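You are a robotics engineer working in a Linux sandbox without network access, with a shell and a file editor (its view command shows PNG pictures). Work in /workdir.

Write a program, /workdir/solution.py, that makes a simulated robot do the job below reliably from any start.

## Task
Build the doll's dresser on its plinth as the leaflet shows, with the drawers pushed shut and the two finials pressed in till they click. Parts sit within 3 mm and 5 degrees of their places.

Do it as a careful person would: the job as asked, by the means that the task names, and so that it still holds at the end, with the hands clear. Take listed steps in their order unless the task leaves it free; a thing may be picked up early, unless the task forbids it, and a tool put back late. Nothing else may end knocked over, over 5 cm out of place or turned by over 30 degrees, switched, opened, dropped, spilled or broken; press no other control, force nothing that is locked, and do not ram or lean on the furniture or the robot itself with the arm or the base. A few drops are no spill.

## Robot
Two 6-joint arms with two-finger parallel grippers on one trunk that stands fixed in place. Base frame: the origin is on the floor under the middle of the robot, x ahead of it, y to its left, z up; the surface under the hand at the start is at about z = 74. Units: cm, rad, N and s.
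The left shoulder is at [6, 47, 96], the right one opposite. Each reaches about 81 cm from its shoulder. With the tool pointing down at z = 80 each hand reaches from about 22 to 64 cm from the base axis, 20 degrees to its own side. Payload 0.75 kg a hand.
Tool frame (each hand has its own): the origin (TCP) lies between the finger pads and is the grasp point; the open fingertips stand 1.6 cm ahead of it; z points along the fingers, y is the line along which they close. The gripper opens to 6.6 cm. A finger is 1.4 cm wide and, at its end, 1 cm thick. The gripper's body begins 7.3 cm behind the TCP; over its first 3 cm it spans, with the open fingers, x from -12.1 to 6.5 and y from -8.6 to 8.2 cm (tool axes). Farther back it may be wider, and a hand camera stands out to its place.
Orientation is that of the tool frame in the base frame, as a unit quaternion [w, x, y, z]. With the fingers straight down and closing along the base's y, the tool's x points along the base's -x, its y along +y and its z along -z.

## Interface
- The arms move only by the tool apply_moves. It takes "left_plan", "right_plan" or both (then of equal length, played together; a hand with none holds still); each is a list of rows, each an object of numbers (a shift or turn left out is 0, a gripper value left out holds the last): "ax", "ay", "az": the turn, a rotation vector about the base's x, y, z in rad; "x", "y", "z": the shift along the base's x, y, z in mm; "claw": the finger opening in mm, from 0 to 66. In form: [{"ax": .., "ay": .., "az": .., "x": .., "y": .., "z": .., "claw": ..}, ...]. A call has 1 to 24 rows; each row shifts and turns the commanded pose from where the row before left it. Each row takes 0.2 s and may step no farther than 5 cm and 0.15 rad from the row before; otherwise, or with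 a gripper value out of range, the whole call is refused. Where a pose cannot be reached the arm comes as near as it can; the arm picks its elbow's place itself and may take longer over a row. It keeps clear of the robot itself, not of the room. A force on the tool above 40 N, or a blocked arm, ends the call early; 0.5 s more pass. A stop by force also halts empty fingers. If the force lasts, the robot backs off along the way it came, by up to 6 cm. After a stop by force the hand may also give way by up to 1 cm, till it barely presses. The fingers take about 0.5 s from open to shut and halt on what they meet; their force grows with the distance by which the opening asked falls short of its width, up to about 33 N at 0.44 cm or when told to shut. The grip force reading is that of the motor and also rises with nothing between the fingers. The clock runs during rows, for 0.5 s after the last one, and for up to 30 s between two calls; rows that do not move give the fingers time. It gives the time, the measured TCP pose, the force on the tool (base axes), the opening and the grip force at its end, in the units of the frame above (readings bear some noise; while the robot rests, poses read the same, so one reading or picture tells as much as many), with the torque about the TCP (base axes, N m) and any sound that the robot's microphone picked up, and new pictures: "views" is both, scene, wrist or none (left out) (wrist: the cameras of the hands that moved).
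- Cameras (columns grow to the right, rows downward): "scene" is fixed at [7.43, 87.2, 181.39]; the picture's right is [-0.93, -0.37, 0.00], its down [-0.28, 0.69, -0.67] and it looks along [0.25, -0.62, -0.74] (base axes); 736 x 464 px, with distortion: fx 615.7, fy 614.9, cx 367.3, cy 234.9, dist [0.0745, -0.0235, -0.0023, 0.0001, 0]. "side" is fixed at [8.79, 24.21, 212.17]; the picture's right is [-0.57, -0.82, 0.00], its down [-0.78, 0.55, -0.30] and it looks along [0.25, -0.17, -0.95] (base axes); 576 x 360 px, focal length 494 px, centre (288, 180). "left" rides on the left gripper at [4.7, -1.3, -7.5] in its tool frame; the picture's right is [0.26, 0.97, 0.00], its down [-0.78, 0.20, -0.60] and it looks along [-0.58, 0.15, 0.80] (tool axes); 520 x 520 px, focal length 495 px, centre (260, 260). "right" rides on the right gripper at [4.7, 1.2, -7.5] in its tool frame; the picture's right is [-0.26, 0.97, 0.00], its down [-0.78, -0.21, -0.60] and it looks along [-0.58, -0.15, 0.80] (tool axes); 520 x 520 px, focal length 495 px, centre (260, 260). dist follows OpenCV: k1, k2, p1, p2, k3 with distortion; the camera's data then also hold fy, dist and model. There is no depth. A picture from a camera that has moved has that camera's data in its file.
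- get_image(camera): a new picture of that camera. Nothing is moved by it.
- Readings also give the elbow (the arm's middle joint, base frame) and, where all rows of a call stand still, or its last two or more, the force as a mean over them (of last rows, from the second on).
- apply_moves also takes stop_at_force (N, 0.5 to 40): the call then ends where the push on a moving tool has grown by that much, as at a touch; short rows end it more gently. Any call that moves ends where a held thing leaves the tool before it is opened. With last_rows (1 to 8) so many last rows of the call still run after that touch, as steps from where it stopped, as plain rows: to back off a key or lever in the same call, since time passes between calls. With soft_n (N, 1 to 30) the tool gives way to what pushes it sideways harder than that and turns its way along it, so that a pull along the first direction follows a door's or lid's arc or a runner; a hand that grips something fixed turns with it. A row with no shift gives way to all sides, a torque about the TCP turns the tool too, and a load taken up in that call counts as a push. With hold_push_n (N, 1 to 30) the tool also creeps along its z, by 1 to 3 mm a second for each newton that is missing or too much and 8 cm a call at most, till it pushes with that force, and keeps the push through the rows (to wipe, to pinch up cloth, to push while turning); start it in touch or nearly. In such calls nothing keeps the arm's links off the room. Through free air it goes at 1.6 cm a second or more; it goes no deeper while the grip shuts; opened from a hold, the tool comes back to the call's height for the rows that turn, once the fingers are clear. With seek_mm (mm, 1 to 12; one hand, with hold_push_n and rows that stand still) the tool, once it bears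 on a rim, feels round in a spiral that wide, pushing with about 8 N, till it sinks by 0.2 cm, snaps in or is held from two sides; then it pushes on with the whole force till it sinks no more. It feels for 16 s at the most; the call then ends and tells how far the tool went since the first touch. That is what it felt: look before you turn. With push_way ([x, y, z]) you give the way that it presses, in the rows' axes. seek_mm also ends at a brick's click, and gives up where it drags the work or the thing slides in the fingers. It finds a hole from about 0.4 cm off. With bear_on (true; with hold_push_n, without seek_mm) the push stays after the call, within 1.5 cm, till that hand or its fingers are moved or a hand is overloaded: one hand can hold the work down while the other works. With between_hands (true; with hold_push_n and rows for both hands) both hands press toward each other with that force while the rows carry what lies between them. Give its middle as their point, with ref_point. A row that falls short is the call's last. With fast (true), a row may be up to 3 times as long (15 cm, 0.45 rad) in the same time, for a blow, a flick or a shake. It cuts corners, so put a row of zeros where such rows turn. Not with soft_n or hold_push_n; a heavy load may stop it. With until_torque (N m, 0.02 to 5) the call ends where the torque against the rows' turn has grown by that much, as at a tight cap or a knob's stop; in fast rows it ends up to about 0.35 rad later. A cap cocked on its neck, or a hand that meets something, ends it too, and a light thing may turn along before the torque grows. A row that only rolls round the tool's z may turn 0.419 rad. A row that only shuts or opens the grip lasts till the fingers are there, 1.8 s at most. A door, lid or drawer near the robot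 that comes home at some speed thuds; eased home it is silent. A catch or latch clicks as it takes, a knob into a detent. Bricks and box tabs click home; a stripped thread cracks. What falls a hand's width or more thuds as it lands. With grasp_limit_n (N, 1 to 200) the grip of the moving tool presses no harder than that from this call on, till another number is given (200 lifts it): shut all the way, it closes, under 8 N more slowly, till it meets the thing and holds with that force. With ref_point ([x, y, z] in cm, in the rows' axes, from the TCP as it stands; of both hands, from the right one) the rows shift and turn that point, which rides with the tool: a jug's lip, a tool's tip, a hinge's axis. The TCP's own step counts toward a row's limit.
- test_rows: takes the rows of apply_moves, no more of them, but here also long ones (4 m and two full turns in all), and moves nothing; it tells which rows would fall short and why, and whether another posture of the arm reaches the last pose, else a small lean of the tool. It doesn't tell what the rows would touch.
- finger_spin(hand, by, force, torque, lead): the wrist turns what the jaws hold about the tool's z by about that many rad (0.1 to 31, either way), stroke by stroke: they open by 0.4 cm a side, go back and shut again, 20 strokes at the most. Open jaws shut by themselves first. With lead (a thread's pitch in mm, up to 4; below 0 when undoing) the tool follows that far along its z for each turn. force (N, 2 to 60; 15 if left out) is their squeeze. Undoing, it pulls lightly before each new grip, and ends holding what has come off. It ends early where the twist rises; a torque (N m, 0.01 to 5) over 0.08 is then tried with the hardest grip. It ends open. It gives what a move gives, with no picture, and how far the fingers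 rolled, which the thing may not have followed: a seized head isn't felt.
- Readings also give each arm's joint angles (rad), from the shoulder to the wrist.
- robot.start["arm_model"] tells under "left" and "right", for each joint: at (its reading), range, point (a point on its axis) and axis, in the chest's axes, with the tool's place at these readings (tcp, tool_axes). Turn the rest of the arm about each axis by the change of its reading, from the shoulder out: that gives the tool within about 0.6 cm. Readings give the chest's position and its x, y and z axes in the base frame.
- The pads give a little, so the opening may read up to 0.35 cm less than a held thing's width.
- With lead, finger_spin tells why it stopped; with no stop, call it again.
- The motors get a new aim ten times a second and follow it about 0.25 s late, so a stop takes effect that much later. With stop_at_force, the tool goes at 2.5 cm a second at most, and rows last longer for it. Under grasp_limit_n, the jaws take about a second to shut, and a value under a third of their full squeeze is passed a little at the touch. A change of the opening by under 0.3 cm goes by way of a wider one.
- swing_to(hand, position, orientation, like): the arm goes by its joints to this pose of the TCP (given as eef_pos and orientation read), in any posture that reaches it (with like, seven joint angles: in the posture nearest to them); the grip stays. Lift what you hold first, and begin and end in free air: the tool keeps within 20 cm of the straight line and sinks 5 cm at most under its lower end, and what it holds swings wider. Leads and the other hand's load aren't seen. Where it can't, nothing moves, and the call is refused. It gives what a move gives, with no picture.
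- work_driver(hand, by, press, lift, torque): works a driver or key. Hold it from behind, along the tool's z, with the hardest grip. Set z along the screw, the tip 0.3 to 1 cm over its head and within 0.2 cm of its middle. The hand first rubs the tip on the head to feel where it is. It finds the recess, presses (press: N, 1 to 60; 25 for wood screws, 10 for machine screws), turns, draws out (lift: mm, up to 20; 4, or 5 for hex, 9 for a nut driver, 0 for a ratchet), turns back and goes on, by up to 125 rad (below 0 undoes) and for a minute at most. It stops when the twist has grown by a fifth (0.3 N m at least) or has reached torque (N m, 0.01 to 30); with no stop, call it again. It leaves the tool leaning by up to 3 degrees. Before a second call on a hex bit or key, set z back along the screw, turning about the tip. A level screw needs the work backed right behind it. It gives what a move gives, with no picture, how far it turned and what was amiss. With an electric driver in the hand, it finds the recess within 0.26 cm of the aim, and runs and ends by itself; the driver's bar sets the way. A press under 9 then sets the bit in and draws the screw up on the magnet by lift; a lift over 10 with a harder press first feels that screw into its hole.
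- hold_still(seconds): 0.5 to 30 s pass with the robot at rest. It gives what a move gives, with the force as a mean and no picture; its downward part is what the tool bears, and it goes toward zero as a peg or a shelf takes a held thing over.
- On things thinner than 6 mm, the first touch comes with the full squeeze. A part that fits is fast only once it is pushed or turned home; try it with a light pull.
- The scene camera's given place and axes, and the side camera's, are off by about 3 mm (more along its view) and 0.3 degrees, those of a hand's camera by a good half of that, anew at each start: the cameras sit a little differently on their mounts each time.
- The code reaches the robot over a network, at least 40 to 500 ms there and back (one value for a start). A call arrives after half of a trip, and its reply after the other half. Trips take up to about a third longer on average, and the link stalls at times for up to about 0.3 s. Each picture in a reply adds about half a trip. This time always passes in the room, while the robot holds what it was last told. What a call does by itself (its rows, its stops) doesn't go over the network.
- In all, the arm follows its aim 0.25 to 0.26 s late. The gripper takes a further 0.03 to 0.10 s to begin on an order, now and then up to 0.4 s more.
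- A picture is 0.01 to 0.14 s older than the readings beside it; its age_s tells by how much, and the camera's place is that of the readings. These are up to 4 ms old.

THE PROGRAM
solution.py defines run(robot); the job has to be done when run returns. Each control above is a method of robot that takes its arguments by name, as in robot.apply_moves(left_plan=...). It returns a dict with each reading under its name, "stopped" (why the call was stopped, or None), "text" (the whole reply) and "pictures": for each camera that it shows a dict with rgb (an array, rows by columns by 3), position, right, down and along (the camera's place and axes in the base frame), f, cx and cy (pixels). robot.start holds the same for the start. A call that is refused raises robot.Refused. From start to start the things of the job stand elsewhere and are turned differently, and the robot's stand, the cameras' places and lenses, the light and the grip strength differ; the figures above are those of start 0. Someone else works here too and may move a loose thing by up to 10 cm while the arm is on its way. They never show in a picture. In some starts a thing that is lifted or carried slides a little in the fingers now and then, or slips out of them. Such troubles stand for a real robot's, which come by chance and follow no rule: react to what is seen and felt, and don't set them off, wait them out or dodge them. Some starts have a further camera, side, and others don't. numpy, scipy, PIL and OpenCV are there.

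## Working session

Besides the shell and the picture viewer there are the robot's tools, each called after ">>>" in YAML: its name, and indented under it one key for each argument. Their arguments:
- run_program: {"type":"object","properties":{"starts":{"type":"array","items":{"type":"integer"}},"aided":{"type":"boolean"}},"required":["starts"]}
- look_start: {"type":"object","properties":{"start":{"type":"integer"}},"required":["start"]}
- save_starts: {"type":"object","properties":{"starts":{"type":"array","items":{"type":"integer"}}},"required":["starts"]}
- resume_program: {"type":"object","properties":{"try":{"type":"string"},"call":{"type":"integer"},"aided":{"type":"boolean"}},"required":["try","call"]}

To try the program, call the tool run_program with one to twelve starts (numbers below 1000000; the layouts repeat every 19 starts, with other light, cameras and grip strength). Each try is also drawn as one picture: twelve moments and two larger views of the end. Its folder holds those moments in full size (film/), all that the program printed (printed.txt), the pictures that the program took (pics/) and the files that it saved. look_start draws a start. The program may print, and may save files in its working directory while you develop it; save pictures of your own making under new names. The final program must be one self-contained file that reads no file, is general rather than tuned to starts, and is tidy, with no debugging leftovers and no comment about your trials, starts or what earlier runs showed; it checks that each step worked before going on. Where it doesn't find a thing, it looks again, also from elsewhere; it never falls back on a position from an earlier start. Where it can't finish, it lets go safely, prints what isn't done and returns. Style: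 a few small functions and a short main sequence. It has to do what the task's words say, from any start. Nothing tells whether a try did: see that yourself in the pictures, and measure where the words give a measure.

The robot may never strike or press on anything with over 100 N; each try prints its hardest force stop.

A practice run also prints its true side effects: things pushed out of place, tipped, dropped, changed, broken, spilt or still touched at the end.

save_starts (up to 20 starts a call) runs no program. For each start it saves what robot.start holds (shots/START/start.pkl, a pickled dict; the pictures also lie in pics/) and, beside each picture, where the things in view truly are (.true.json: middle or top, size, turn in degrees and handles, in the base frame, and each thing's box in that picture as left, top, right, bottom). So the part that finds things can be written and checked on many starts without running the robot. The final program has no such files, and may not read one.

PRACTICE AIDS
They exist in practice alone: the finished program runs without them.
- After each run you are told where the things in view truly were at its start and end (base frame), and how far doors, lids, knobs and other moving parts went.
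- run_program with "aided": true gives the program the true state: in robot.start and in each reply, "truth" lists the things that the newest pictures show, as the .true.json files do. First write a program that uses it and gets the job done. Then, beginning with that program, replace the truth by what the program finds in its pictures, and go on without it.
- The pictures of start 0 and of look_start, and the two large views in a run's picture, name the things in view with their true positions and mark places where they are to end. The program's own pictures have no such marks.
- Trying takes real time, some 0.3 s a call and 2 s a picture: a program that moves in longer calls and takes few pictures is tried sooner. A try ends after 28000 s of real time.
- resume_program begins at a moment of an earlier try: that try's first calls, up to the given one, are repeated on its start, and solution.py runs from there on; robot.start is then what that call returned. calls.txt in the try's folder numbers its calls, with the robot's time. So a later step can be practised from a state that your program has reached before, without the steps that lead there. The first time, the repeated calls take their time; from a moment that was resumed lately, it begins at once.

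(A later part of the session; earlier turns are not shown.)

```bash
cd /workdir && wc -l src/*.py && cat src/a_math.py src/b_shapes.py
```

```text
   65 src/a_math.py
  205 src/b_shapes.py
   95 src/c_things.py
  194 src/d_arm.py
  244 src/e_vision.py
  218 src/f_cell.py
  184 src/g_room.py
  225 src/h_plan.py
  329 src/i_skills.py
  184 src/j_main.py
 1943 total
"""Builds the doll's dresser. Units: cm, rad, N. Poses are 4 x 4 matrices in the kit's frame:
origin on the mat under the plinth, x towards the dresser's back, y to the left, z up."""
import collections
import contextlib
import functools
import itertools
import re

import cv2
import numpy as np
from scipy.linalg import block_diag
from scipy.sparse.csgraph import dijkstra
from scipy.spatial.transform import Rotation

inv, norm = np.linalg.inv, np.linalg.norm
X, Y, Z = np.eye(3)
dice = np.random.default_rng(0)


class Mishap(Exception):
    """A step went otherwise than planned; it is begun again from what the cameras show."""


# ---------------------------------------------------------------- poses

def pose(at=(0, 0, 0), axes=np.eye(3)):
    T = np.zeros(np.broadcast_shapes(np.shape(at)[:-1], np.shape(axes)[:-2]) + (4, 4))
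    T[..., :3, :3], T[..., :3, 3], T[..., 3, 3] = axes, at, 1
    return T


def shift(x=0, y=0, z=0):
    return pose((x, y, z))


def rotation(axis, angle):
    cross, angle = np.cross(np.eye(3), axis), np.asarray(angle)[..., None, None]
    return np.eye(3) + np.sin(angle) * cross + (1 - np.cos(angle)) * (cross @ cross)


def turn(axis, degrees):
    return pose(axes=rotation(axis, np.radians(degrees)))


def moved(T, step):
    """T shifted by step[:3] and turned about its own origin by the rotation vector step[3:]."""
    return pose(T[:3, 3] + step[:3], Rotation.from_rotvec(step[3:]).as_matrix() @ T[:3, :3])


def step_to(A, B):
    """The step for which moved(A, step) is B."""
    return np.r_[B[:3, 3] - A[:3, 3], Rotation.from_matrix(B[:3, :3] @ A[:3, :3].T).as_rotvec()]


def place(T, points):
    return np.asarray(points) @ np.swapaxes(T[..., :3, :3], -1, -2) + (T[:, None, :3, 3] if T.ndim > 2 else T[:3, 3])


def unit(v):
    return v / np.maximum(norm(v, axis=-1, keepdims=True), 1e-9)


def spread(*sigmas):
    return np.diag(np.square(sigmas, dtype=float))



# ---------------------------------------------------------------- shapes

WOOD, WHITE, BROWN, GREEN, TEAL, RED, BLUE, GOLD, BLACK, PALE = np.array([
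    (240, 205, 155), (250, 245, 230), (115, 75, 52), (72, 112, 80), (85, 150, 140),
    (175, 56, 48), (66, 100, 180), (235, 180, 30), (40, 38, 40), (215, 205, 200)], float)
POSTS = (-6.2, 0, 6.2)


def rectangle(x, y, half_x, half_y):
    return [(x + a * half_x, y + b * half_y) for a, b in ((-1, -1), (1, -1), (1, 1), (-1, 1))]


def circle(x, y, radius):
    return [(x + radius * np.cos(a), y + radius * np.sin(a)) for a in np.arange(12) * np.pi / 6]


def bevelled(corners):
    """An outline in which each corner given as (x, y, bevel) is cut off."""
    xy = np.array([c[:2] for c in corners], float)
    outline = []
    for corner, here, before, after in zip(corners, xy, np.roll(xy, 1, 0), np.roll(xy, -1, 0)):
        outline += [here + corner[2] * unit(p - here) for p in (before, after)] if len(corner) > 2 else [here]
    return outline


def ring(outline, z):
    return np.c_[np.array(outline, float), np.full(len(outline), z)]


def band(low, high, colour):
    """The faces between two rings. A face is (its rings, its colour)."""
    return [([np.array([low[i - 1], low[i], high[i], high[i - 1]])], colour) for i in range(len(low))]


def board(corners, z0, z1, colour=WOOD, top=None, bottom=None, holes=()):
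    """The faces of an outline raised from z0 to z1. A hole is (outline, upper bevel, lower bevel)."""
    outline = bevelled(corners)
    faces = band(ring(outline, z0), ring(outline, z1), colour)
    upper, lower = [ring(outline, z1)], [ring(outline, z0)[::-1]]
    for hole, above, below in holes:
        hole = np.array(hole)[::-1]
        rings = [ring(hole + wider * np.sign(hole - hole.mean(0)), z)
                 for wider, z in ((below, z0), (0, z0 + below), (0, z1 - above), (above, z1))]
        for low, high, shade in zip(rings, rings[1:], (.8, .55, .8)):
            faces += band(low, high, colour * shade) if high[0, 2] > low[0, 2] else []
        upper.append(rings[-1])
        lower.append(rings[0][::-1])
    return faces + [(upper, colour if top is None else top), (lower, colour if bottom is None else bottom)]


def turned_on_lathe(profile, colour):
    rings = [ring(circle(0, 0, radius), z) for z, radius in profile]
    faces = [face for low, high in zip(rings, rings[1:]) for face in band(low, high, colour)]
    return faces + [([rings[0][::-1]], colour), ([rings[-1]], colour)]


def placed_faces(T, faces):
    return [([place(T, r) for r in rings], colour) for rings, colour in faces]


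def box_faces(box, colour, top=None):
    x0, x1, y0, y1, z0, z1 = box
    return board([(x0, y0), (x1, y0), (x1, y1), (x0, y1)], z0, z1, colour, top)


def centred(x, y, half_x, half_y, z0, z1):
    return x - half_x, x + half_x, y - half_y, y + half_y, z0, z1


def skin(box, spacing):
    """Points all over the surface of a box (x0, x1, y0, y1, z0, z1)."""
    low, high = np.reshape(box, (3, 2)).T
    steps = [np.linspace(a, b, int(np.ceil((b - a) / spacing)) + 1) for a, b in zip(low, high)]
    points = np.array(list(itertools.product(*steps)))
    return points[(np.isclose(points, low) | np.isclose(points, high)).any(1)]


class Shape:
    """Flat coloured faces for the cameras, and boxes for the planner.
    On a round shape, the faces of one colour form one patch with no edges in it."""

    def __init__(self, faces, boxes=(), is_round=False):
        self.rings = [rings for rings, _ in faces]
        self.colours = np.array([colour for _, colour in faces])
        self.patches = (self.colours == self.colours[:, None]).all(2).argmax(1) if is_round else np.arange(len(faces))
        self.normals = unit(np.array([np.cross(r[0], np.roll(r[0], -1, 0)).sum(0) for r in self.rings]))
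        self.anchors = np.array([r[0][0] for r in self.rings])
        self.starts = np.vstack([r for rings in self.rings for r in rings])
        self.ends = np.vstack([np.roll(r, -1, 0) for rings in self.rings for r in rings])
        self.face_of = np.concatenate([np.full(len(r), i) for i, rings in enumerate(self.rings) for r in rings])
        self.low, self.high = self.starts.min(0), self.starts.max(0)
        self.boxes = np.reshape(boxes, (-1, 3, 2)).astype(float)

    def points(self):
        return np.vstack([skin(box, 1) for box in self.boxes])


def block_shape(colour, *boxes):
    return Shape([face for box in boxes for face in box_faces(box, colour)], boxes)


def notch(at, mouth, half=.33):
    return [(mouth, at + half, .15), (0, at + half), (0, at - half), (mouth, at - half, .15)]


def upright_shape(depth, height, foot, head, notches):
    """A side: half its depth and height, the spans of its two tenons, the heights of its notches."""
    tip = height + .9
    corners = [(-depth, -height), (foot[0], -height), (foot[0], -tip, .15), (foot[1], -tip, .15),
               (foot[1], -height), (depth, -height), (depth, height), (head[1], height), (head[1], tip, .15),
               (head[0], tip, .15), (head[0], height), (-depth, height)]
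    corners += [corner for at in notches for corner in notch(at, -depth, .34)]
    boxes = [centred(0, 0, depth, .3, -height, height), (*foot, -.3, .3, -tip, 0), (*head, -.3, .3, 0, tip)]
    return Shape(placed_faces(turn(X, 90), board(corners, -.3, .3)), boxes)


def shelf_shape(depth, notches):
    corners = [(-depth, -7.1), (depth, -7.1)] + [c for at in notches for c in notch(at, depth)[::-1]]
    return Shape(board(corners + [(depth, 7.1), (-depth, 7.1)], -.28, .28), [centred(0, 0, depth, 7.1, -.28, .28)])


def slab_shape(depth, length, height, top, holes):
    return Shape(board(rectangle(0, 0, depth, length), -height, height, top=top, holes=holes),
                 [centred(0, 0, depth, length, -height, height)])


def drawer_shape(colour):
    front, floor = centred(-1.4, 0, .2, 2.75, -1.53, 1.53), centred(.7, 0, 1.9, 2.45, -1.53, -1.23)
    outline = [(-1.2, -2.75), (2.9, -2.75, .2), (2.9, 2.75, .2), (-1.2, 2.75)]
    walls = board(outline + [(-1.2, 2.45), (2.6, 2.45), (2.6, -2.45), (-1.2, -2.45)], -1.53, 1.53)
    knob = turned_on_lathe([(-2.85, .45), (-2.8, .56), (-2.68, .64), (-2.3, .64), (-2.18, .5), (-2.18, .3), (-1.6, .3)], WOOD)
    boxes = [front, floor, (2.6, 2.9, -2.75, 2.75, -1.53, 1.53), centred(-2.25, 0, .65, .65, -.65, .65)]
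    boxes += [centred(.85, y, 2.05, .15, -1.53, 1.53) for y in (-2.6, 2.6)]
    return Shape(box_faces(front, colour) + walls + box_faces(floor, .7 * WOOD) + placed_faces(turn(Y, 90), knob),
                 boxes)


def panel_shape():
    corners = [(*corner, .15) for corner in rectangle(0, 0, 8.5, 5.5)]
    return Shape(placed_faces(turn(Y, 90), board(corners, -.25, .25, top=TEAL, bottom=TEAL)),
                 [centred(0, 0, .25, 5.5, -8.5, 8.5)])


def finial_shape():
    head = turned_on_lathe([(-.76, .7), (-.52, .7), (-.37, .44), (.04, .7), (.91, .7), (1.6, .15)], GOLD)
    return Shape(head + turned_on_lathe([(-1.6, .17), (-1.4, .3), (-.76, .3)], WOOD),
                 [centred(0, 0, .6, .6, -.76, 1.5), centred(0, 0, .28, .28, -1.6, 0)], is_round=True)


def mat_shape():
    """The mat with the tray and the holders that are fixed to it."""
    mat = (-21, 9, -34, 34, -1.8, 0)
    holders = [centred(0, 0, 3.73, 7.92, 0, .78), centred(6.8, 25.5, .87, 6.13, 0, 2.18)]
    holders += [centred(-16.5, y, 1.95, .95, 0, 1.1) for y in (12.5, 17.2, 21.9)]
    holders += [centred(-16.6, y, 1.35, .95, 0, 1.1) for y in (27, 31.5)]
    holders += [centred(x, -30.8, .95, .95, 0, 1.1) for x in (.5, 6)]
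    holders += [centred(x, y + side, depth, .4, 0, .8) for x, y, depth, apart in (
        (-17.55, -18.2, 1.05, 3.2), (-11, -18.2, 1.5, 5.45), (-3.2, -18.2, 1.8, 3.2), (5.25, -18.2, 2.35, 3.2),
        (.85, 21.5, 1.05, 3.2)) for side in (-apart, apart)]
    return Shape(box_faces(mat, .7 * WOOD, GREEN) + [f for box in holders for f in box_faces(box, BROWN)],
                 [mat] + holders)


def finger_ring(z):
    """The corners of a finger's section at z in the tool's frame; y counts from where it touches a held thing."""
    x0, x1, y0, y1 = [np.interp(z, (-7.3, -4.8, -3.6, 1.64), column) for column in (
        (-2.3, -3, -2.05, -.16), (1.9, 2.6, 1.82, .835), (.55, .55, .52, 0), (2.9, 2.9, 2.68, .207))]
    return ring([(x0, y0), (x1, y0), (x1, y1), (x0, y1)], z)


def finger_shape(side, *heights):
    rings = [(finger_ring(z) * (1, side, 1))[::side] for z in heights]
    faces = [face for low, high in zip(rings, rings[1:]) for face in band(low, high, BLACK)]
    return Shape(faces + [([rings[-1]], BLACK)])


GROOVE = rectangle(2.235, 0, .28, 5.53)
SHAPES = {
    "mat": mat_shape(),
    "plinth": slab_shape(2.9, 7.1, .7, WOOD, [(rectangle(-.5, y, 1.32, .32), .11, 0) for y in POSTS]
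                         + [(GROOVE, .11, 0)]),
    "cupboard side": upright_shape(2.25, 3.5, (-1.45, 1.15), (-1.75, -.35), [.025]),
    "drawer shelf": shelf_shape(2.25, POSTS),
    "worktop": slab_shape(2.9, 7.3, .5, WHITE, [(rectangle(-1.4, y, .72, .32), 0, .11) for y in POSTS]
                          + [(rectangle(.8, y, .72, .32), .11, 0) for y in POSTS[::2]] + [(GROOVE, .11, 0)]),
    "back panel": panel_shape(),
    "red drawer": drawer_shape(RED),
    "blue drawer": drawer_shape(BLUE),
    "rack side": upright_shape(1.2, 4, (-.7, .7), (-.5, .5), [1.55, -1.25]),
    "plate shelf": shelf_shape(1.2, POSTS[::2]),
    "cornice": slab_shape(1.85, 7.3, .5, WHITE, [(rectangle(0, y, .52, .32), 0, .11) for y in POSTS[::2]]
                          + [(circle(0, y, .32), 0, 0) for y in (-4, 4)]),
    "finial": finial_shape(),
    "table": block_shape(PALE, (-24, 40, -55, 55, -8, -1.8)),
    "leaflet": block_shape(PALE, (0, 30, -37, 17, 0, 40)),
    "platform": block_shape(BLACK, (-30, 19, -65, 65, 60, 83.5)),
    "hand": block_shape(BLACK, (-3.1, 3, -7.8, 7.8, -9.8, -7.3), (-11.7, 2, -3, 3, -13.5, -9.1),
                        (-3.5, 3.5, -3.5, 3.5, -23, -13), (4.5, 6.1, -2.2, 2.2, -9, -7.7)),
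    **{("fingertip", side): finger_shape(side, -1.5, 1.64) for side in (-1, 1)},
    **{("finger", side): finger_shape(side, -7.3, -4.8, -3.6, -1.5) for side in (-1, 1)},
}
```

```bash
cd /workdir && cat src/c_things.py src/d_arm.py
```

```text
# ---------------------------------------------------------------- things and steps

IN_PLACE = spread(.07, .07, .05, .015, .015, .012)
WOBBLY = spread(.09, .22, .05, .035, .02, .015)
IN_HOLDER = spread(.12, .12, .03, .02, .015, .02)
ON_MAT = spread(.5, .5, .04, .015, .015, .12)
LET_GO = spread(.2, .2, .2, .04, .04, .04)
GRIPPED = spread(.2, .06, .2, .02, .06, .02)
ASKEW = spread(.6, .3, .6, .15, .15, .15)


class Thing:
    """Its pose is in the kit's frame or, while an arm holds it, in that tool's.
    Before each look it is believed to be at home, with the covariance doubt."""

    def __init__(self, name, at, doubt=None, holder=None):
        self.name, self.goal, self.width, self.redness, self.clicked = name, None, None, 0, False
        self.edges_in_view = self.edges_found = 0
        self.expect(at, doubt, holder)

    def expect(self, at, doubt, holder=None):
        self.pose, self.home, self.doubt, self.holder = at, at, doubt, holder

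    @property
    def shape(self):
        return SHAPES[self.name]

    @property
    def where(self):
        return self.holder.where @ self.pose if self.holder else self.pose

    @property
    def enough_edges(self):
        return min(20, 2.7 * norm(self.shape.high - self.shape.low))

    @property
    def seen(self):
        return self.edges_found > max(.6 * self.enough_edges, .45 * self.edges_in_view)

    @property
    def clearly_seen(self):
        return self.edges_found > max(self.enough_edges, .62 * self.edges_in_view)

    @property
    def missed(self):
        return self.edges_in_view > 1.5 * self.enough_edges and self.edges_found < .35 * self.edges_in_view

    @property
    def merit(self):
        return 3 * self.edges_found - self.edges_in_view

    def fits_better_than(self, other):
        shares = [thing.edges_found / (thing.edges_in_view + 4) for thing in (self, other)]
        return self.merit > other.merit + self.enough_edges / 2 and shares[0] > shares[1]

    def overlaps(self, other):
        points = place(inv(other.where) @ self.where, self.shape.points)
        return ((points > other.shape.low - .1) & (points < other.shape.high + .1)).all(1).mean() > .3

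    def twists(self):
        return np.kron(np.eye(2), self.holder.where[:3, :3] if self.holder else np.eye(3))

    def from_home(self):
        return step_to(self.home, self.pose)

    def nudge(self, step):
        self.pose = moved(self.pose, step)


HOLDERS = [("plinth", 0, 0, .7), ("drawer shelf", -3.5, -18.2, 1.1), ("worktop", 5.2, -18.2, 1.3),
           ("back panel", 6.8, 25.5, 8.5), ("cornice", -11, -18.2, 1.3),
           *[("cupboard side", -16.35, y, 4.6) for y in (12.5, 17.2, 21.9)],
           *[("rack side", -16.6, y, 5.1) for y in (27, 31.5)],
           *[("plate shelf", x, y, 1.1) for x, y in ((-17.5, -18.2), (.9, 21.5))],
           *[("finial", x, -30.8, 1.84) for x in (.5, 6)]]
DRAWERS = ["red drawer", "blue drawer"]
KIT = collections.Counter([name for name, *_ in HOLDERS] + 2 * DRAWERS)

# A part goes in along `way` and meets its mates at each gate, a distance before its goal.
# One that is slid in is aimed `high`, since it would tip its mates by bearing down on them, and is
# let go `short` of the goal. A fingertip can push it home at `spot` on the part, with about `force`.
Step = collections.namedtuple("Step", "name goal way mates gates spot force short high", defaults=(1.5, 0, 0))
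STEPS = [
    *[Step("cupboard side", shift(-.35, y, 4.9), -Z, "plinth", [.9], (.8, 0, 3.5)) for y in POSTS],
    Step("drawer shelf", shift(-.35, 0, 4.92), X, "cupboard side", [4.5, 2.25], (-2.25, 1.6, 0), 0, 1.45, .12),
    Step("worktop", shift(0, 0, 8.9), -Z, "cupboard side", [.9], (-.4, 0, .5)),
    Step("back panel", shift(2.235, 0, 8.9), -Z, "worktop", [9, 4.8, .95], (0, 0, 8.5)),
    *[Step(name, shift(-.95, y, z), X, "cupboard side", [4.55], (-2.85, 0, 0), 0, 1.8, .08)
      for name, z in (("red drawer", 2.93), ("blue drawer", 6.75)) for y in (-3.1, 3.1)],
    *[Step("rack side", shift(.8, y, 13.4), -Z, "worktop", [.9], (0, 0, 4.9)) for y in POSTS[::2]],
    *[Step("plate shelf", shift(.8, 0, z), X, "rack side", [2.4, 1.2], (-1.2, 0, 0), 0, .65, .1) for z in (12.15, 14.95)],
    Step("cornice", shift(.8, 0, 17.9), -Z, "rack side", [.9], (0, 0, .5)),
    *[Step("finial", shift(.8, y, 19.16), -Z, "cornice", [.85], (0, 0, 1.6), 4) for y in (4, -4)],
]

# ---------------------------------------------------------------- arms

UPPER_ARM, FOREARM, HAND = np.array([5.955, 0, 30]), 30, 19.98
JOINT_RANGE = np.array([(-2.9, -1.7, .45, -2.9, .25, -2.9), (2.9, 1.22, 2.75, 2.9, 1.95, 2.9)])
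JOINT_STOPS = JOINT_RANGE + np.outer((-1, 1), (.1, .025, .1, .1, .1, .1))
STIFFNESS = np.array([5000, 26500, 22000, 1000, 4300, 900])
SAG_BY_LEVER = np.array([0, 1.85, 1.5, 9, 5.5, 0]) * 1e-4
FRICTION = np.array([5.3, 3.3, 4, 1.3, 1.2, 3.6]) * 1e-3
DRIFT = spread(.004, .006, .006, .012, .012, .012, .1, .1, .1)
OPEN, EMPTY = 6.6, .15


class Arm:
    """error: what to add to the six joint readings and to the shoulder's place to get the true ones.
    order: the joint angles last asked for, from which the soft joints rest off by sag, friction and trim.
    trim: what is learnt from the misses, in a lasting part and one for the present posture."""

    def __init__(self, robot, name, kit):
        start, self.robot, self.name, self.kit = robot.start, robot, name, kit
        self.sign = -1 if name == "left" else 1
        self.base = inv(kit) @ shift(*start["chest position"]) @ shift(6, -47 * self.sign)
        self.error = self.home = np.zeros(9)
        self.doubt = spread(.015, .015, .02, .05, .05, .05, .6, .6, .6)
        self.other, self.order, self.trim, self.clicked = None, None, np.zeros((2, 6)), False
        self.read(start)
        mount = inv(kit @ self.where) @ camera_pose(start["pictures"][name])
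        self.camera = Thing("camera", mount, spread(.15, .15, .2, .003, .003, .003), self)

    def read(self, reply):
        """Takes in the coarse joint readings, refined by the finer one of the tool's place."""
        coarse = np.delete(reply[self.name + "_joint angles"], 2)
        axes, places, T = self.chain(coarse)
        off = place(inv(self.kit), reply[self.name + "_eef_pos"]) + self.error[6:] - T[:3, 3]
        self.reading = coarse + np.linalg.pinv(np.cross(axes, T[:3, 3] - places).T) @ off
        self.opening = reply[self.name + "_opening"]
        self.where = self.tool(self.angles)

    @property
    def calibrated(self):
        return self.camera.pose is not self.camera.home

    @property
    def angles(self):
        return self.reading + self.error[:6]

    def chain(self, q):
        """The axes and places of the six joints at the angles q, and the tool's pose."""
        R, at = self.base[:3, :3], self.base[:3, 3] + self.error[6:] + np.zeros(np.shape(q)[:-1] + (3,))
        axes, places = [], []
        links = (0 * Z, UPPER_ARM, FOREARM * Z, 0 * Z, 0 * Z, HAND * Z)
        for j, (axis, link) in enumerate(zip((self.sign * Z, Y, Y, self.sign * Z, Y, self.sign * Z), links)):
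            R = R @ rotation(axis, q[..., j])
            axes.append(R @ axis)
            places.append(at)
            at = at + R @ link
        return np.stack(axes, -2), np.stack(places, -2), pose(at, R)

    def tool(self, q):
        return self.chain(q)[2]

    def solve(self, T):
        """The joint angles that bring the tool to T; not numbers where there are none."""
        T = inv(shift(*self.error[6:]) @ self.base) @ T
        x, y, z = np.moveaxis(T[..., :3, 3] - HAND * T[..., :3, 2], -1, 0)
        upper, kink = norm(UPPER_ARM), np.arctan2(UPPER_ARM[0], UPPER_ARM[2])
        bend = np.arccos(np.clip((x * x + y * y + z * z - upper ** 2 - FOREARM ** 2) / (2 * upper * FOREARM), -1, 1))
        waist = np.arctan2(y, x)
        lean = np.arctan2(np.hypot(x, y), z) - np.arctan2(FOREARM * np.sin(bend), upper + FOREARM * np.cos(bend))
        W = rotation(Y, -lean - bend) @ rotation(Z, -waist) @ T[..., :3, :3]
        q = np.stack([self.sign * waist, lean - kink, bend + kink, self.sign * np.arctan2(W[..., 1, 2], W[..., 0, 2]),
                      np.arccos(np.clip(W[..., 2, 2], -1, 1)), self.sign * np.arctan2(W[..., 2, 1], -W[..., 2, 0])], -1)
        return np.where(((q > JOINT_STOPS[0]) & (q < JOINT_STOPS[1])).all(-1, keepdims=True), q, np.nan)

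    def twists(self):
        """How the tool shifts and turns with each of the nine errors."""
        axes, places, T = self.chain(self.angles)
        return np.c_[np.c_[np.cross(axes, T[:3, 3] - places), axes].T, np.eye(6, 3)]

    def from_home(self):
        return self.error - self.home

    def nudge(self, step):
        self.error = self.error + step
        self.where = self.tool(self.angles)

    def parts(self):
        """What the cameras may see of this hand."""
        fingers = [Thing((name, side), shift(y=side * self.opening / 2), holder=self)
                   for name in ("fingertip", "finger") for side in (-1, 1)]
        return fingers + [Thing("hand", np.eye(4), holder=self)]

    def sag(self, q):
        """How far the arm's weight turns each joint from its order."""
        axes, places, T = self.chain(q)
        hand = T[..., None, :3, :] @ (-.8, 0, -10, 1) - places
        forearm, upper_arm = [(places[..., [j], :] - places) * (np.arange(6) < j)[:, None] for j in (3, 2)]
        return SAG_BY_LEVER * (np.cross(1.1 * hand + forearm + upper_arm, -Z) * axes).sum(-1)

    def at_ease(self):
        """The order under which the joints stay where they are and push nowhere."""
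        return self.reading - self.sag(self.angles) - self.trim.sum(0)

    def get_in_step(self):
        """Makes the standing order known again, as it is not at the start or after a stop."""
        if self.order is None:
            order = self.at_ease()
            T = self.kit @ shift(*-self.error[6:]) @ self.tool(order)
            try:
                self.read(self.robot.swing_to(
                    hand=self.name, position=T[:3, 3].tolist(), like=np.insert(order, 2, 0).tolist(),
                    orientation=np.roll(Rotation.from_matrix(T[:3, :3]).as_quat(), 1).tolist()))
                self.order = order
            except self.robot.Refused:
                self.order = self.reading

    def rows(self, orders):
        """The rows of apply_moves that lead from the standing order through these."""
        poses, rows = self.kit @ self.tool(np.vstack([self.order, orders])), []
        for A, B in zip(poses, poses[1:]):
            step = step_to(A, B)
            count = int(max(norm(step[:3]) / 4.9, norm(step[3:]) / .145)) + 1
            row = step * (10, 10, 10, 1, 1, 1) / count
            rows += [dict(zip(("x", "y", "z", "ax", "ay", "az"), row.tolist()))] * count
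        return rows

    def send(self, orders, opening=None, wait=1):
        """Fingers that are to close do so at once, fingers that are to open only at the end."""
        self.get_in_step()
        rows = self.rows(orders) + [{"x": 0}] * wait
        if opening is not None:
            first = 0 if opening < self.opening else len(rows) - wait - 1
            rows[first:] = [dict(row, claw=10 * opening) for row in rows[first:]]
        for part in np.array_split(rows, (len(rows) + 23) // 24):
            before, self.order = self.reading, None
            reply = self.robot.apply_moves(**{self.name + "_plan": list(part)})
            self.read(reply)
            self.other.read(reply)
            self.clicked |= bool(re.search("heard.*(snap|click)", reply["text"]))
            self.doubt = self.doubt + DRIFT * norm((self.reading - before) * (1, 1, 1, .5, .5, .5))
            if reply["stopped"] or "out of reach" in reply["text"]:
                raise Mishap(f"the {self.name} arm stopped: {reply['stopped'] or 'out of reach'}")
        self.order = orders[-1]

    def follow(self, path, force=None, opening=None):
        """Moves through true joint angles, a row each, leading each joint by its friction.
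        With a force, it ends pushing so; without, it is in free air and learns its trim."""
        path, rows = np.vstack([self.angles, path]), np.arange(len(path))
        heading = np.clip((path[np.minimum(rows + 3, len(rows))] - path[np.maximum(rows - 4, 0)]) / .002, -1, 1)
        sag = self.sag(path[1:])
        self.trim[1] *= np.exp(-norm(path[-1] - path[0]) / .4)
        orders = path[1:] - self.error[:6] - sag - self.trim.sum(0) + (FRICTION + .4 * abs(sag)) * heading
        if force is not None:
            orders += (rows[:, None] + 1) / len(rows) * (force @ self.twists()[:3, :6]) / STIFFNESS
        self.send(orders, opening)
        if norm(step_to(self.where, self.tool(path[-1]))[:3]) > 1.5:
            self.order = None
            raise Mishap(f"the {self.name} arm was held up")
        if force is None:
            miss = np.clip(self.angles - path[-1], -.012, .012)
            self.trim = self.trim + [.1 * miss * (abs(heading[-1]) == 1), .4 * miss]

    def line(self, pace, T, *onward):
        """The joint path of a straight move to T, in rows of about pace, and of a row to each onward pose."""
        step = step_to(self.where, T)
        count = int(max(norm(step[:3]), 12 * norm(step[3:])) / pace) + 2
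        path = self.solve(np.array([moved(self.where, step * share) for share in eased(count)] + [*onward]))
        if not (abs(np.diff(np.vstack([self.angles, path]), axis=0)) < .5).all():
            raise Mishap(f"the {self.name} arm cannot go straight there")
        return path

    def go(self, T, opening=None):
        self.follow(self.line(.7, T), opening=opening)

    def slide(self, T, force=0 * Z):
        """Moves slowly and straight while in touch with something."""
        self.follow(self.line(.3, T), force)

    def run_up(self, T, way, within, opening=None, length=.65):
        """Comes to T along way, and again till the readings show the tool on that line."""
        for attempt in range(5):
            self.follow(self.line(.5, *[shift(*-way * length * k) @ T for k in (1, .7, .4, .15, 0)]), opening=opening)
            miss, opening = step_to(self.where, T), None
            if norm(np.r_[np.cross(miss[:3], way), 4 * miss[3:]]) < within * (1 + attempt / 5):
                return

    def grip(self, opening):
        self.send([self.at_ease()], opening, wait=4)


def eased(count):
    share = np.arange(1, count + 1) / count
    return share - np.sin(2 * np.pi * share) / (2 * np.pi) * .5
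```

```bash
cd /workdir && cat src/e_vision.py
```

```text
# ---------------------------------------------------------------- seeing

Drawing = collections.namedtuple("Drawing", "near face colours normals patches owners hidden")
Edges = collections.namedtuple("Edges", "owner point normal tints contrast clarity width")
HUE_FIRST = np.eye(3) - .6 / 3


def camera_pose(picture):
    axes = Rotation.from_matrix(np.array([picture[k] for k in ("right", "down", "along")]).T)
    return pose(picture["position"], axes.as_matrix())


class View:
    """A picture without distortion, and the camera (a Thing) that took it."""

    def __init__(self, picture, camera):
        self.rgb, self.camera, self.f = picture["rgb"], camera, picture["f"]
        self.centre = np.array([picture["cx"], picture["cy"]]) - .5
        if "dist" in picture:
            lens = [np.array([(self.f, 0, self.centre[0]), (0, fy, self.centre[1]), (0, 0, 1)])
                    for fy in (picture["fy"], self.f)]
            self.rgb = cv2.undistort(self.rgb, lens[0], np.array(picture["dist"]), None, lens[1])
        self.size = np.array(self.rgb.shape[1::-1])

    def halved(self):
        rgb = cv2.resize(self.rgb, None, fx=.5, fy=.5, interpolation=cv2.INTER_AREA)
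        return View(dict(rgb=rgb, f=self.f / 2, **dict(zip(("cx", "cy"), (self.centre + .5) / 2))), self.camera)

    def pixels(self, local):
        return local[..., :2] / local[..., 2:] * self.f + self.centre

    def project(self, points):
        return self.pixels(place(inv(self.camera.where), points))

    def on_plane(self, pixel, height):
        """Where the ray through a pixel meets a level plane."""
        C = self.camera.where
        ray = C[:3, :3] @ np.append((pixel - self.centre) / self.f, 1)
        return C[:3, 3] + ray * (height - C[2, 3]) / ray[2]


def before_lens(corners, nearest=1.5):
    if corners[:, 2].min() > nearest:
        return corners
    kept = []
    for a, b in zip(corners, np.roll(corners, -1, 0)):
        kept += [a] if a[2] > nearest else []
        kept += [a + (b - a) * (nearest - a[2]) / (b[2] - a[2])] if (a[2] > nearest) != (b[2] > nearest) else []
    return np.reshape(kept, (-1, 3))


def draw(view, things):
    """Which face each pixel should show (0: none), its inverse depth, and where the robot is in the way."""
    near, face = np.zeros(view.size[::-1], np.float32), np.zeros(view.size[::-1], np.int32)
    u, v = [((np.arange(n) - c) / view.f).astype(np.float32) for n, c in zip(view.size, view.centre)]
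    colours, facing, patches, owners = [np.full((1, 3), np.nan)], [np.zeros((1, 3))], [[0]], [-1]
    for index, thing in enumerate(things):
        shape, M = thing.shape, inv(view.camera.where) @ thing.where
        normals, first = shape.normals @ M[:3, :3].T, len(owners)
        offsets = (normals * place(M, shape.anchors)).sum(1)
        colours.append(shape.colours * (.6 + .4 * shape.normals @ thing.where[2, :3]).clip(.35)[:, None])
        facing.append(normals)
        patches.append(first + shape.patches)
        owners += [index] * len(normals)
        corners = place(M, shape.starts)
        if (corners[:, :2] > corners[:, 2:] * (u[-1], v[-1])).all(0).any() or \
                (corners[:, :2] < corners[:, 2:] * (u[0], v[0])).all(0).any():
            continue
        for i in np.flatnonzero(offsets < -1e-6):
            rings = [view.pixels(r) for r in (before_lens(place(M, r)) for r in shape.rings[i]) if len(r) > 2]
            if not rings:
                continue
            (x0, y0), (x1, y1) = np.clip([rings[0].min(0), rings[0].max(0) + 2], 0, view.size).astype(int)
            if x1 > x0 and y1 > y0:
                outline = [np.round((r - (x0, y0)) * 16).astype(np.int32) for r in rings]
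                inside = cv2.fillPoly(np.zeros((y1 - y0, x1 - x0), np.uint8), outline, 1, shift=4)
                a, b, c = (normals[i] / offsets[i]).astype(np.float32)
                plane = a * u[x0:x1] + (b * v[y0:y1, None] + c)
                front = (inside > 0) & (plane > near[y0:y1, x0:x1])
                near[y0:y1, x0:x1][front], face[y0:y1, x0:x1][front] = plane[front], first + i
    owners = np.array(owners)
    robot = np.array([is_robot(thing) for thing in things] + [False])[owners][face]
    hidden = cv2.dilate(robot.astype(np.uint8), np.ones((11, 11))) > 0
    return Drawing(near, face, np.vstack(colours), np.vstack(facing), np.concatenate(patches), owners, hidden)


def is_robot(thing):
    return thing.holder is not None and thing.doubt is None


def tint(rgb):
    """Colour without brightness, as two numbers."""
    r, g, b = np.moveaxis(np.log(np.float32(rgb) + 12), -1, 0)
    return np.stack([r - g, (r + g) / 2 - b], -1)


def edge_samples(view, shape, M):
    """Points along the edges of a shape that stands at M before the camera, about 5 pixels apart,
    with the number of the edge that each lies on."""
    ends = [view.pixels(np.maximum(place(M, end), (-np.inf, -np.inf, 5))) for end in (shape.starts, shape.ends)]
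    counts = np.clip(norm(ends[1] - ends[0], axis=1) / 5 + .6, 0, 150).astype(int)
    edge = np.repeat(np.arange(len(counts)), counts)
    share = (np.arange(len(edge)) - np.repeat(np.cumsum(counts) - counts, counts) + .5) / counts[edge]
    return shape.starts[edge] + share[:, None] * (shape.ends - shape.starts)[edge], edge


def visible_edges(view, things):
    """Points on the things' edges that the view should show, with the colours on their two sides.
    Inside corners are left out, as shadows blur them."""
    drawing, found = draw(view, things), []
    patch = drawing.patches[drawing.face]
    for index, thing in enumerate(things):
        if is_robot(thing) or thing.name == "table":
            continue
        shape, M = thing.shape, inv(view.camera.where) @ thing.where
        points, edge = edge_samples(view, shape, M)
        local = place(M, points)
        at = view.pixels(np.maximum(local, (-np.inf, -np.inf, 1)))
        keep = (local[:, 2] > 2) & (at > 5).all(1) & (at < view.size - 6).all(1)
        points, edge, local, at = points[keep], edge[keep], local[keep], at[keep]
        along = unit(shape.ends - shape.starts)[edge] @ M[:3, :3].T
        normal = unit(view.pixels(local + .01 * along) - at)[:, ::-1] * (-1, 1)
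        far_in, inner, outer, far_out = [tuple(np.round(at + d * normal).astype(int).T[::-1])
                                         for d in (-2.5, -1.5, 1.5, 2.7)]
        own, beyond = shape.face_of[edge] + np.argmax(drawing.owners == index), drawing.face[outer]
        keep = (patch[inner] == drawing.patches[own]) & (patch[inner] == patch[far_in]) & ~drawing.hidden[inner]
        keep &= (patch[outer] != patch[inner]) & (patch[outer] == patch[far_out])
        keep &= ((drawing.normals[own] * local).sum(1) < 0) & (drawing.near[outer] * (local[:, 2] - .25) < 1)
        parallel = (drawing.normals[own] * drawing.normals[beyond]).sum(1) > .8
        keep &= ~parallel | (drawing.near[outer] * (local[:, 2] + .4) < 1) \
            | (norm(unit(drawing.colours[own]) - unit(drawing.colours[beyond]), axis=1) > .03)
        rays = np.c_[(np.transpose(far_out[::-1]) - view.centre) / view.f, np.ones(len(own))]
        proud = ((rays - drawing.near[far_out][:, None] * local) * drawing.normals[own]).sum(1)
        keep &= proud < 1e-5 + .1 * parallel * drawing.near[far_out]
        found.append([a[keep] for a in (np.full(len(edge), index), points, at, normal, np.c_[drawing.face[far_in], beyond])])
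    owner, points, at, normals, faces = map(np.concatenate, zip(*found))
    across = at[:, None, None] + np.multiply.outer((-1, 1), np.arange(3, 20))[..., None] * normals[:, None, None]
    across = np.clip(np.round(across).astype(int), 0, view.size - 1)
    widths = 3 + np.cumprod(patch[across[..., 1], across[..., 0]] == drawing.patches[faces, None], 2).sum(2).min(1)
    rays = unit(np.c_[(at - view.centre) / view.f, np.ones(len(at))])
    glancing = (drawing.normals[faces] * rays[:, None]).sum(2, keepdims=True) > -.15
    sides = np.where(glancing, np.nan, drawing.colours[faces])
    cast = (tint(view.rgb[::4, ::4]) - tint(drawing.colours)[drawing.face[::4, ::4]])[~drawing.hidden[::4, ::4]]
    tints = tint(sides) + np.nanmedian(np.vstack([cast, (0, 0)]), axis=0).clip(-.15, .15)
    contrast = np.nan_to_num(np.log((sides[:, 1] + 12) / (sides[:, 0] + 12))) @ HUE_FIRST
    hued = norm(tints[:, 0] - tints[:, 1], axis=1) > .2
    clarity = np.where(hued, 1, np.clip(2 * norm(contrast, axis=1), .12, .6))
    return Edges(owner, points, normals, tints, contrast, clarity, np.where(hued, np.inf, widths))


def edge_points(things, edges):
    poses = np.array([thing.where for thing in things])[edges.owner]
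    return (poses[:, :3, :3] @ edges.point[..., None])[..., 0] + poses[:, :3, 3]


def match(view, things, edges, radius):
    """For each edge point the best fitting edge of the picture within radius pixels, and its strength."""
    if not len(edges.owner):
        return np.zeros((0, 2)), np.zeros(0)
    at, steps = view.project(edge_points(things, edges)), np.arange(-radius - 2.5, radius + 2.51, .5)
    grid = np.float32(at[:, None] + steps[:, None] * edges.normal[:, None])
    smooth = cv2.GaussianBlur(np.float32(view.rgb), (0, 0), max(.7, radius / 10))
    colours = cv2.remap(smooth, grid, None, cv2.INTER_LINEAR, borderMode=cv2.BORDER_REPLICATE)
    change = (colours[:, 2:] - colours[:, :-2])[:, 3:-3]
    likeness = (unit(change / (colours[:, 4:-4] + 12) @ HUE_FIRST) * unit(edges.contrast)[:, None]).sum(2)
    clarity = edges.clarity[:, None]
    strength = norm(change, axis=2) * (clarity * np.maximum(likeness, 0) ** 2 + .3 * (1 - clarity))
    tints = tint(colours)
    leeway = .07 + .2 * np.square(edges.tints).sum(2)
    off_colour = sum(np.nan_to_num(np.square(side - edges.tints[:, [k]]).sum(2) / leeway[:, [k]])
                     for k, side in enumerate((tints[:, :-10], tints[:, 10:])))
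    before, here, after, offsets = strength[:, :-2], strength[:, 1:-1], strength[:, 2:], steps[5:-5]
    trust = np.maximum(np.exp(-off_colour), .1) * np.clip((here - 2) / 20, 0, 1.5)
    merit = ((here >= before) & (here > after)) * trust * np.exp(-(offsets / radius) ** 2)
    best = np.arange(len(at)), merit.argmax(1)
    between = .25 * (before - after)[best] / np.minimum((before + after - 2 * here)[best], -1e-6)
    offset = offsets[best[1]] + np.clip(between, -.5, .5)
    return at + offset[:, None] * edges.normal, (merit[best] > 0) * (edges.width >= radius) * np.minimum(trust[best], 1)


def misses_and_slopes(view, things, edges, targets, free):
    """How far in pixels each edge point lies off its match, and how that changes with each free number."""
    points, C = edge_points(things, edges), view.camera.where
    local = place(inv(C), points)
    miss = ((targets - view.pixels(local)) * edges.normal).sum(1)
    slope = np.c_[edges.normal, -(edges.normal * local[:, :2]).sum(1) / local[:, 2]] * view.f / local[:, 2:] @ C[:3, :3].T
    columns = []
    for body in free:
        carries = np.array([body in (thing, thing.holder) for thing in things], float)[edges.owner]
        carries -= body in (view.camera, view.camera.holder)
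        columns.append(carries[:, None] * np.c_[slope, np.cross(points - body.where[:3, 3], slope)] @ body.twists())
    return miss, np.hstack(columns)


def fit(views, things, free, rounds=((14, 9), (6, 4), (3,))):
    """Moves the free arms, cameras and things, within their doubts, till their edges lie on the pictures'.
    Gives the doubts that remain."""
    prior, cuts = block_diag(*[inv(body.doubt) for body in free]), np.cumsum([len(body.doubt) for body in free])
    for radii in rounds:
        outlines = [visible_edges(view, things) for view in views]
        for radius in radii:
            matches = [match(view, things, edges, radius) for view, edges in zip(views, outlines)]
            for _ in range(3):
                weight, pull = prior.copy(), -prior @ np.concatenate([body.from_home() for body in free])
                tally = np.zeros((2, len(things)))
                for view, edges, (targets, strength) in zip(views, outlines, matches):
                    miss, slopes = misses_and_slopes(view, things, edges, targets, free)
                    weighted = slopes.T * (strength / (1 + (miss / (radius / 5)) ** 2) / max(2, radius / 3) ** 2)
                    weight, pull = weight + weighted @ slopes, pull + weighted @ miss
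                    hits = (abs(miss) < 1.3) & (strength > .05)
                    tally += [np.bincount(edges.owner, edges.clarity * counted, len(things)) for counted in (1, hits)]
                for body, step in zip(free, np.split(np.linalg.solve(weight, pull), cuts)):
                    body.nudge(step)
    for thing, counts in zip(things, tally.T):
        thing.edges_in_view, thing.edges_found = counts
    doubts = inv(weight)
    return [doubts[end - len(body.doubt):end, end - len(body.doubt):end] for body, end in zip(free, cuts)]


def rough_aim(view, things, body):
    """The step of body, which carries the camera, that best lays a blurred drawing on the picture."""
    def detail(rgb):
        small = np.log(cv2.resize(rgb.astype(np.float32), None, fx=.5, fy=.5, interpolation=cv2.INTER_AREA) + 20)
        return cv2.GaussianBlur(small, (0, 0), .8) - cv2.GaussianBlur(small, (0, 0), 4)

    half, C = view.halved(), view.camera.where
    drawing = draw(half, things)
    riding = np.array([thing.holder is body for thing in things] + [False])[drawing.owners][drawing.face]
    usable = cv2.erode(np.uint8(~(drawing.hidden | riding))[::2, ::2], np.ones((5, 5)))[..., None]
    expected = detail(np.nan_to_num(drawing.colours, nan=150)[drawing.face]) * usable
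    actual = cv2.copyMakeBorder(detail(half.rgb) * usable, *[20] * 4, cv2.BORDER_CONSTANT)
    twists, ahead = body.twists(), C[:3, 3] + 30 * C[:3, 2] - body.where[:3, 3]
    slide = C[:3, :2].T @ (twists[:3] + np.cross(twists[3:].T, ahead).T) * -view.f / 4 / 30
    slopes = np.vstack([slide, np.degrees(C[:3, 2] @ twists[3:])])
    doubt = slopes @ body.doubt @ slopes.T + np.eye(3) * .3
    rolls = np.linspace(-2.4, 2.4, 9) * np.sqrt(doubt[2, 2])
    changes = np.array([(x, y, roll) for roll in rolls for y in range(-20, 21) for x in range(-20, 21)])
    rolled = [cv2.warpAffine(expected, cv2.getRotationMatrix2D(tuple(half.centre / 2), roll, 1), expected.shape[1::-1])
              for roll in rolls]
    merit = np.ravel([cv2.matchTemplate(actual, drawn, cv2.TM_CCORR) for drawn in rolled])
    merit *= np.exp(-(changes @ inv(doubt) * changes).sum(1) / 80)
    return body.doubt @ slopes.T @ inv(doubt) @ changes[merit.argmax()]
```

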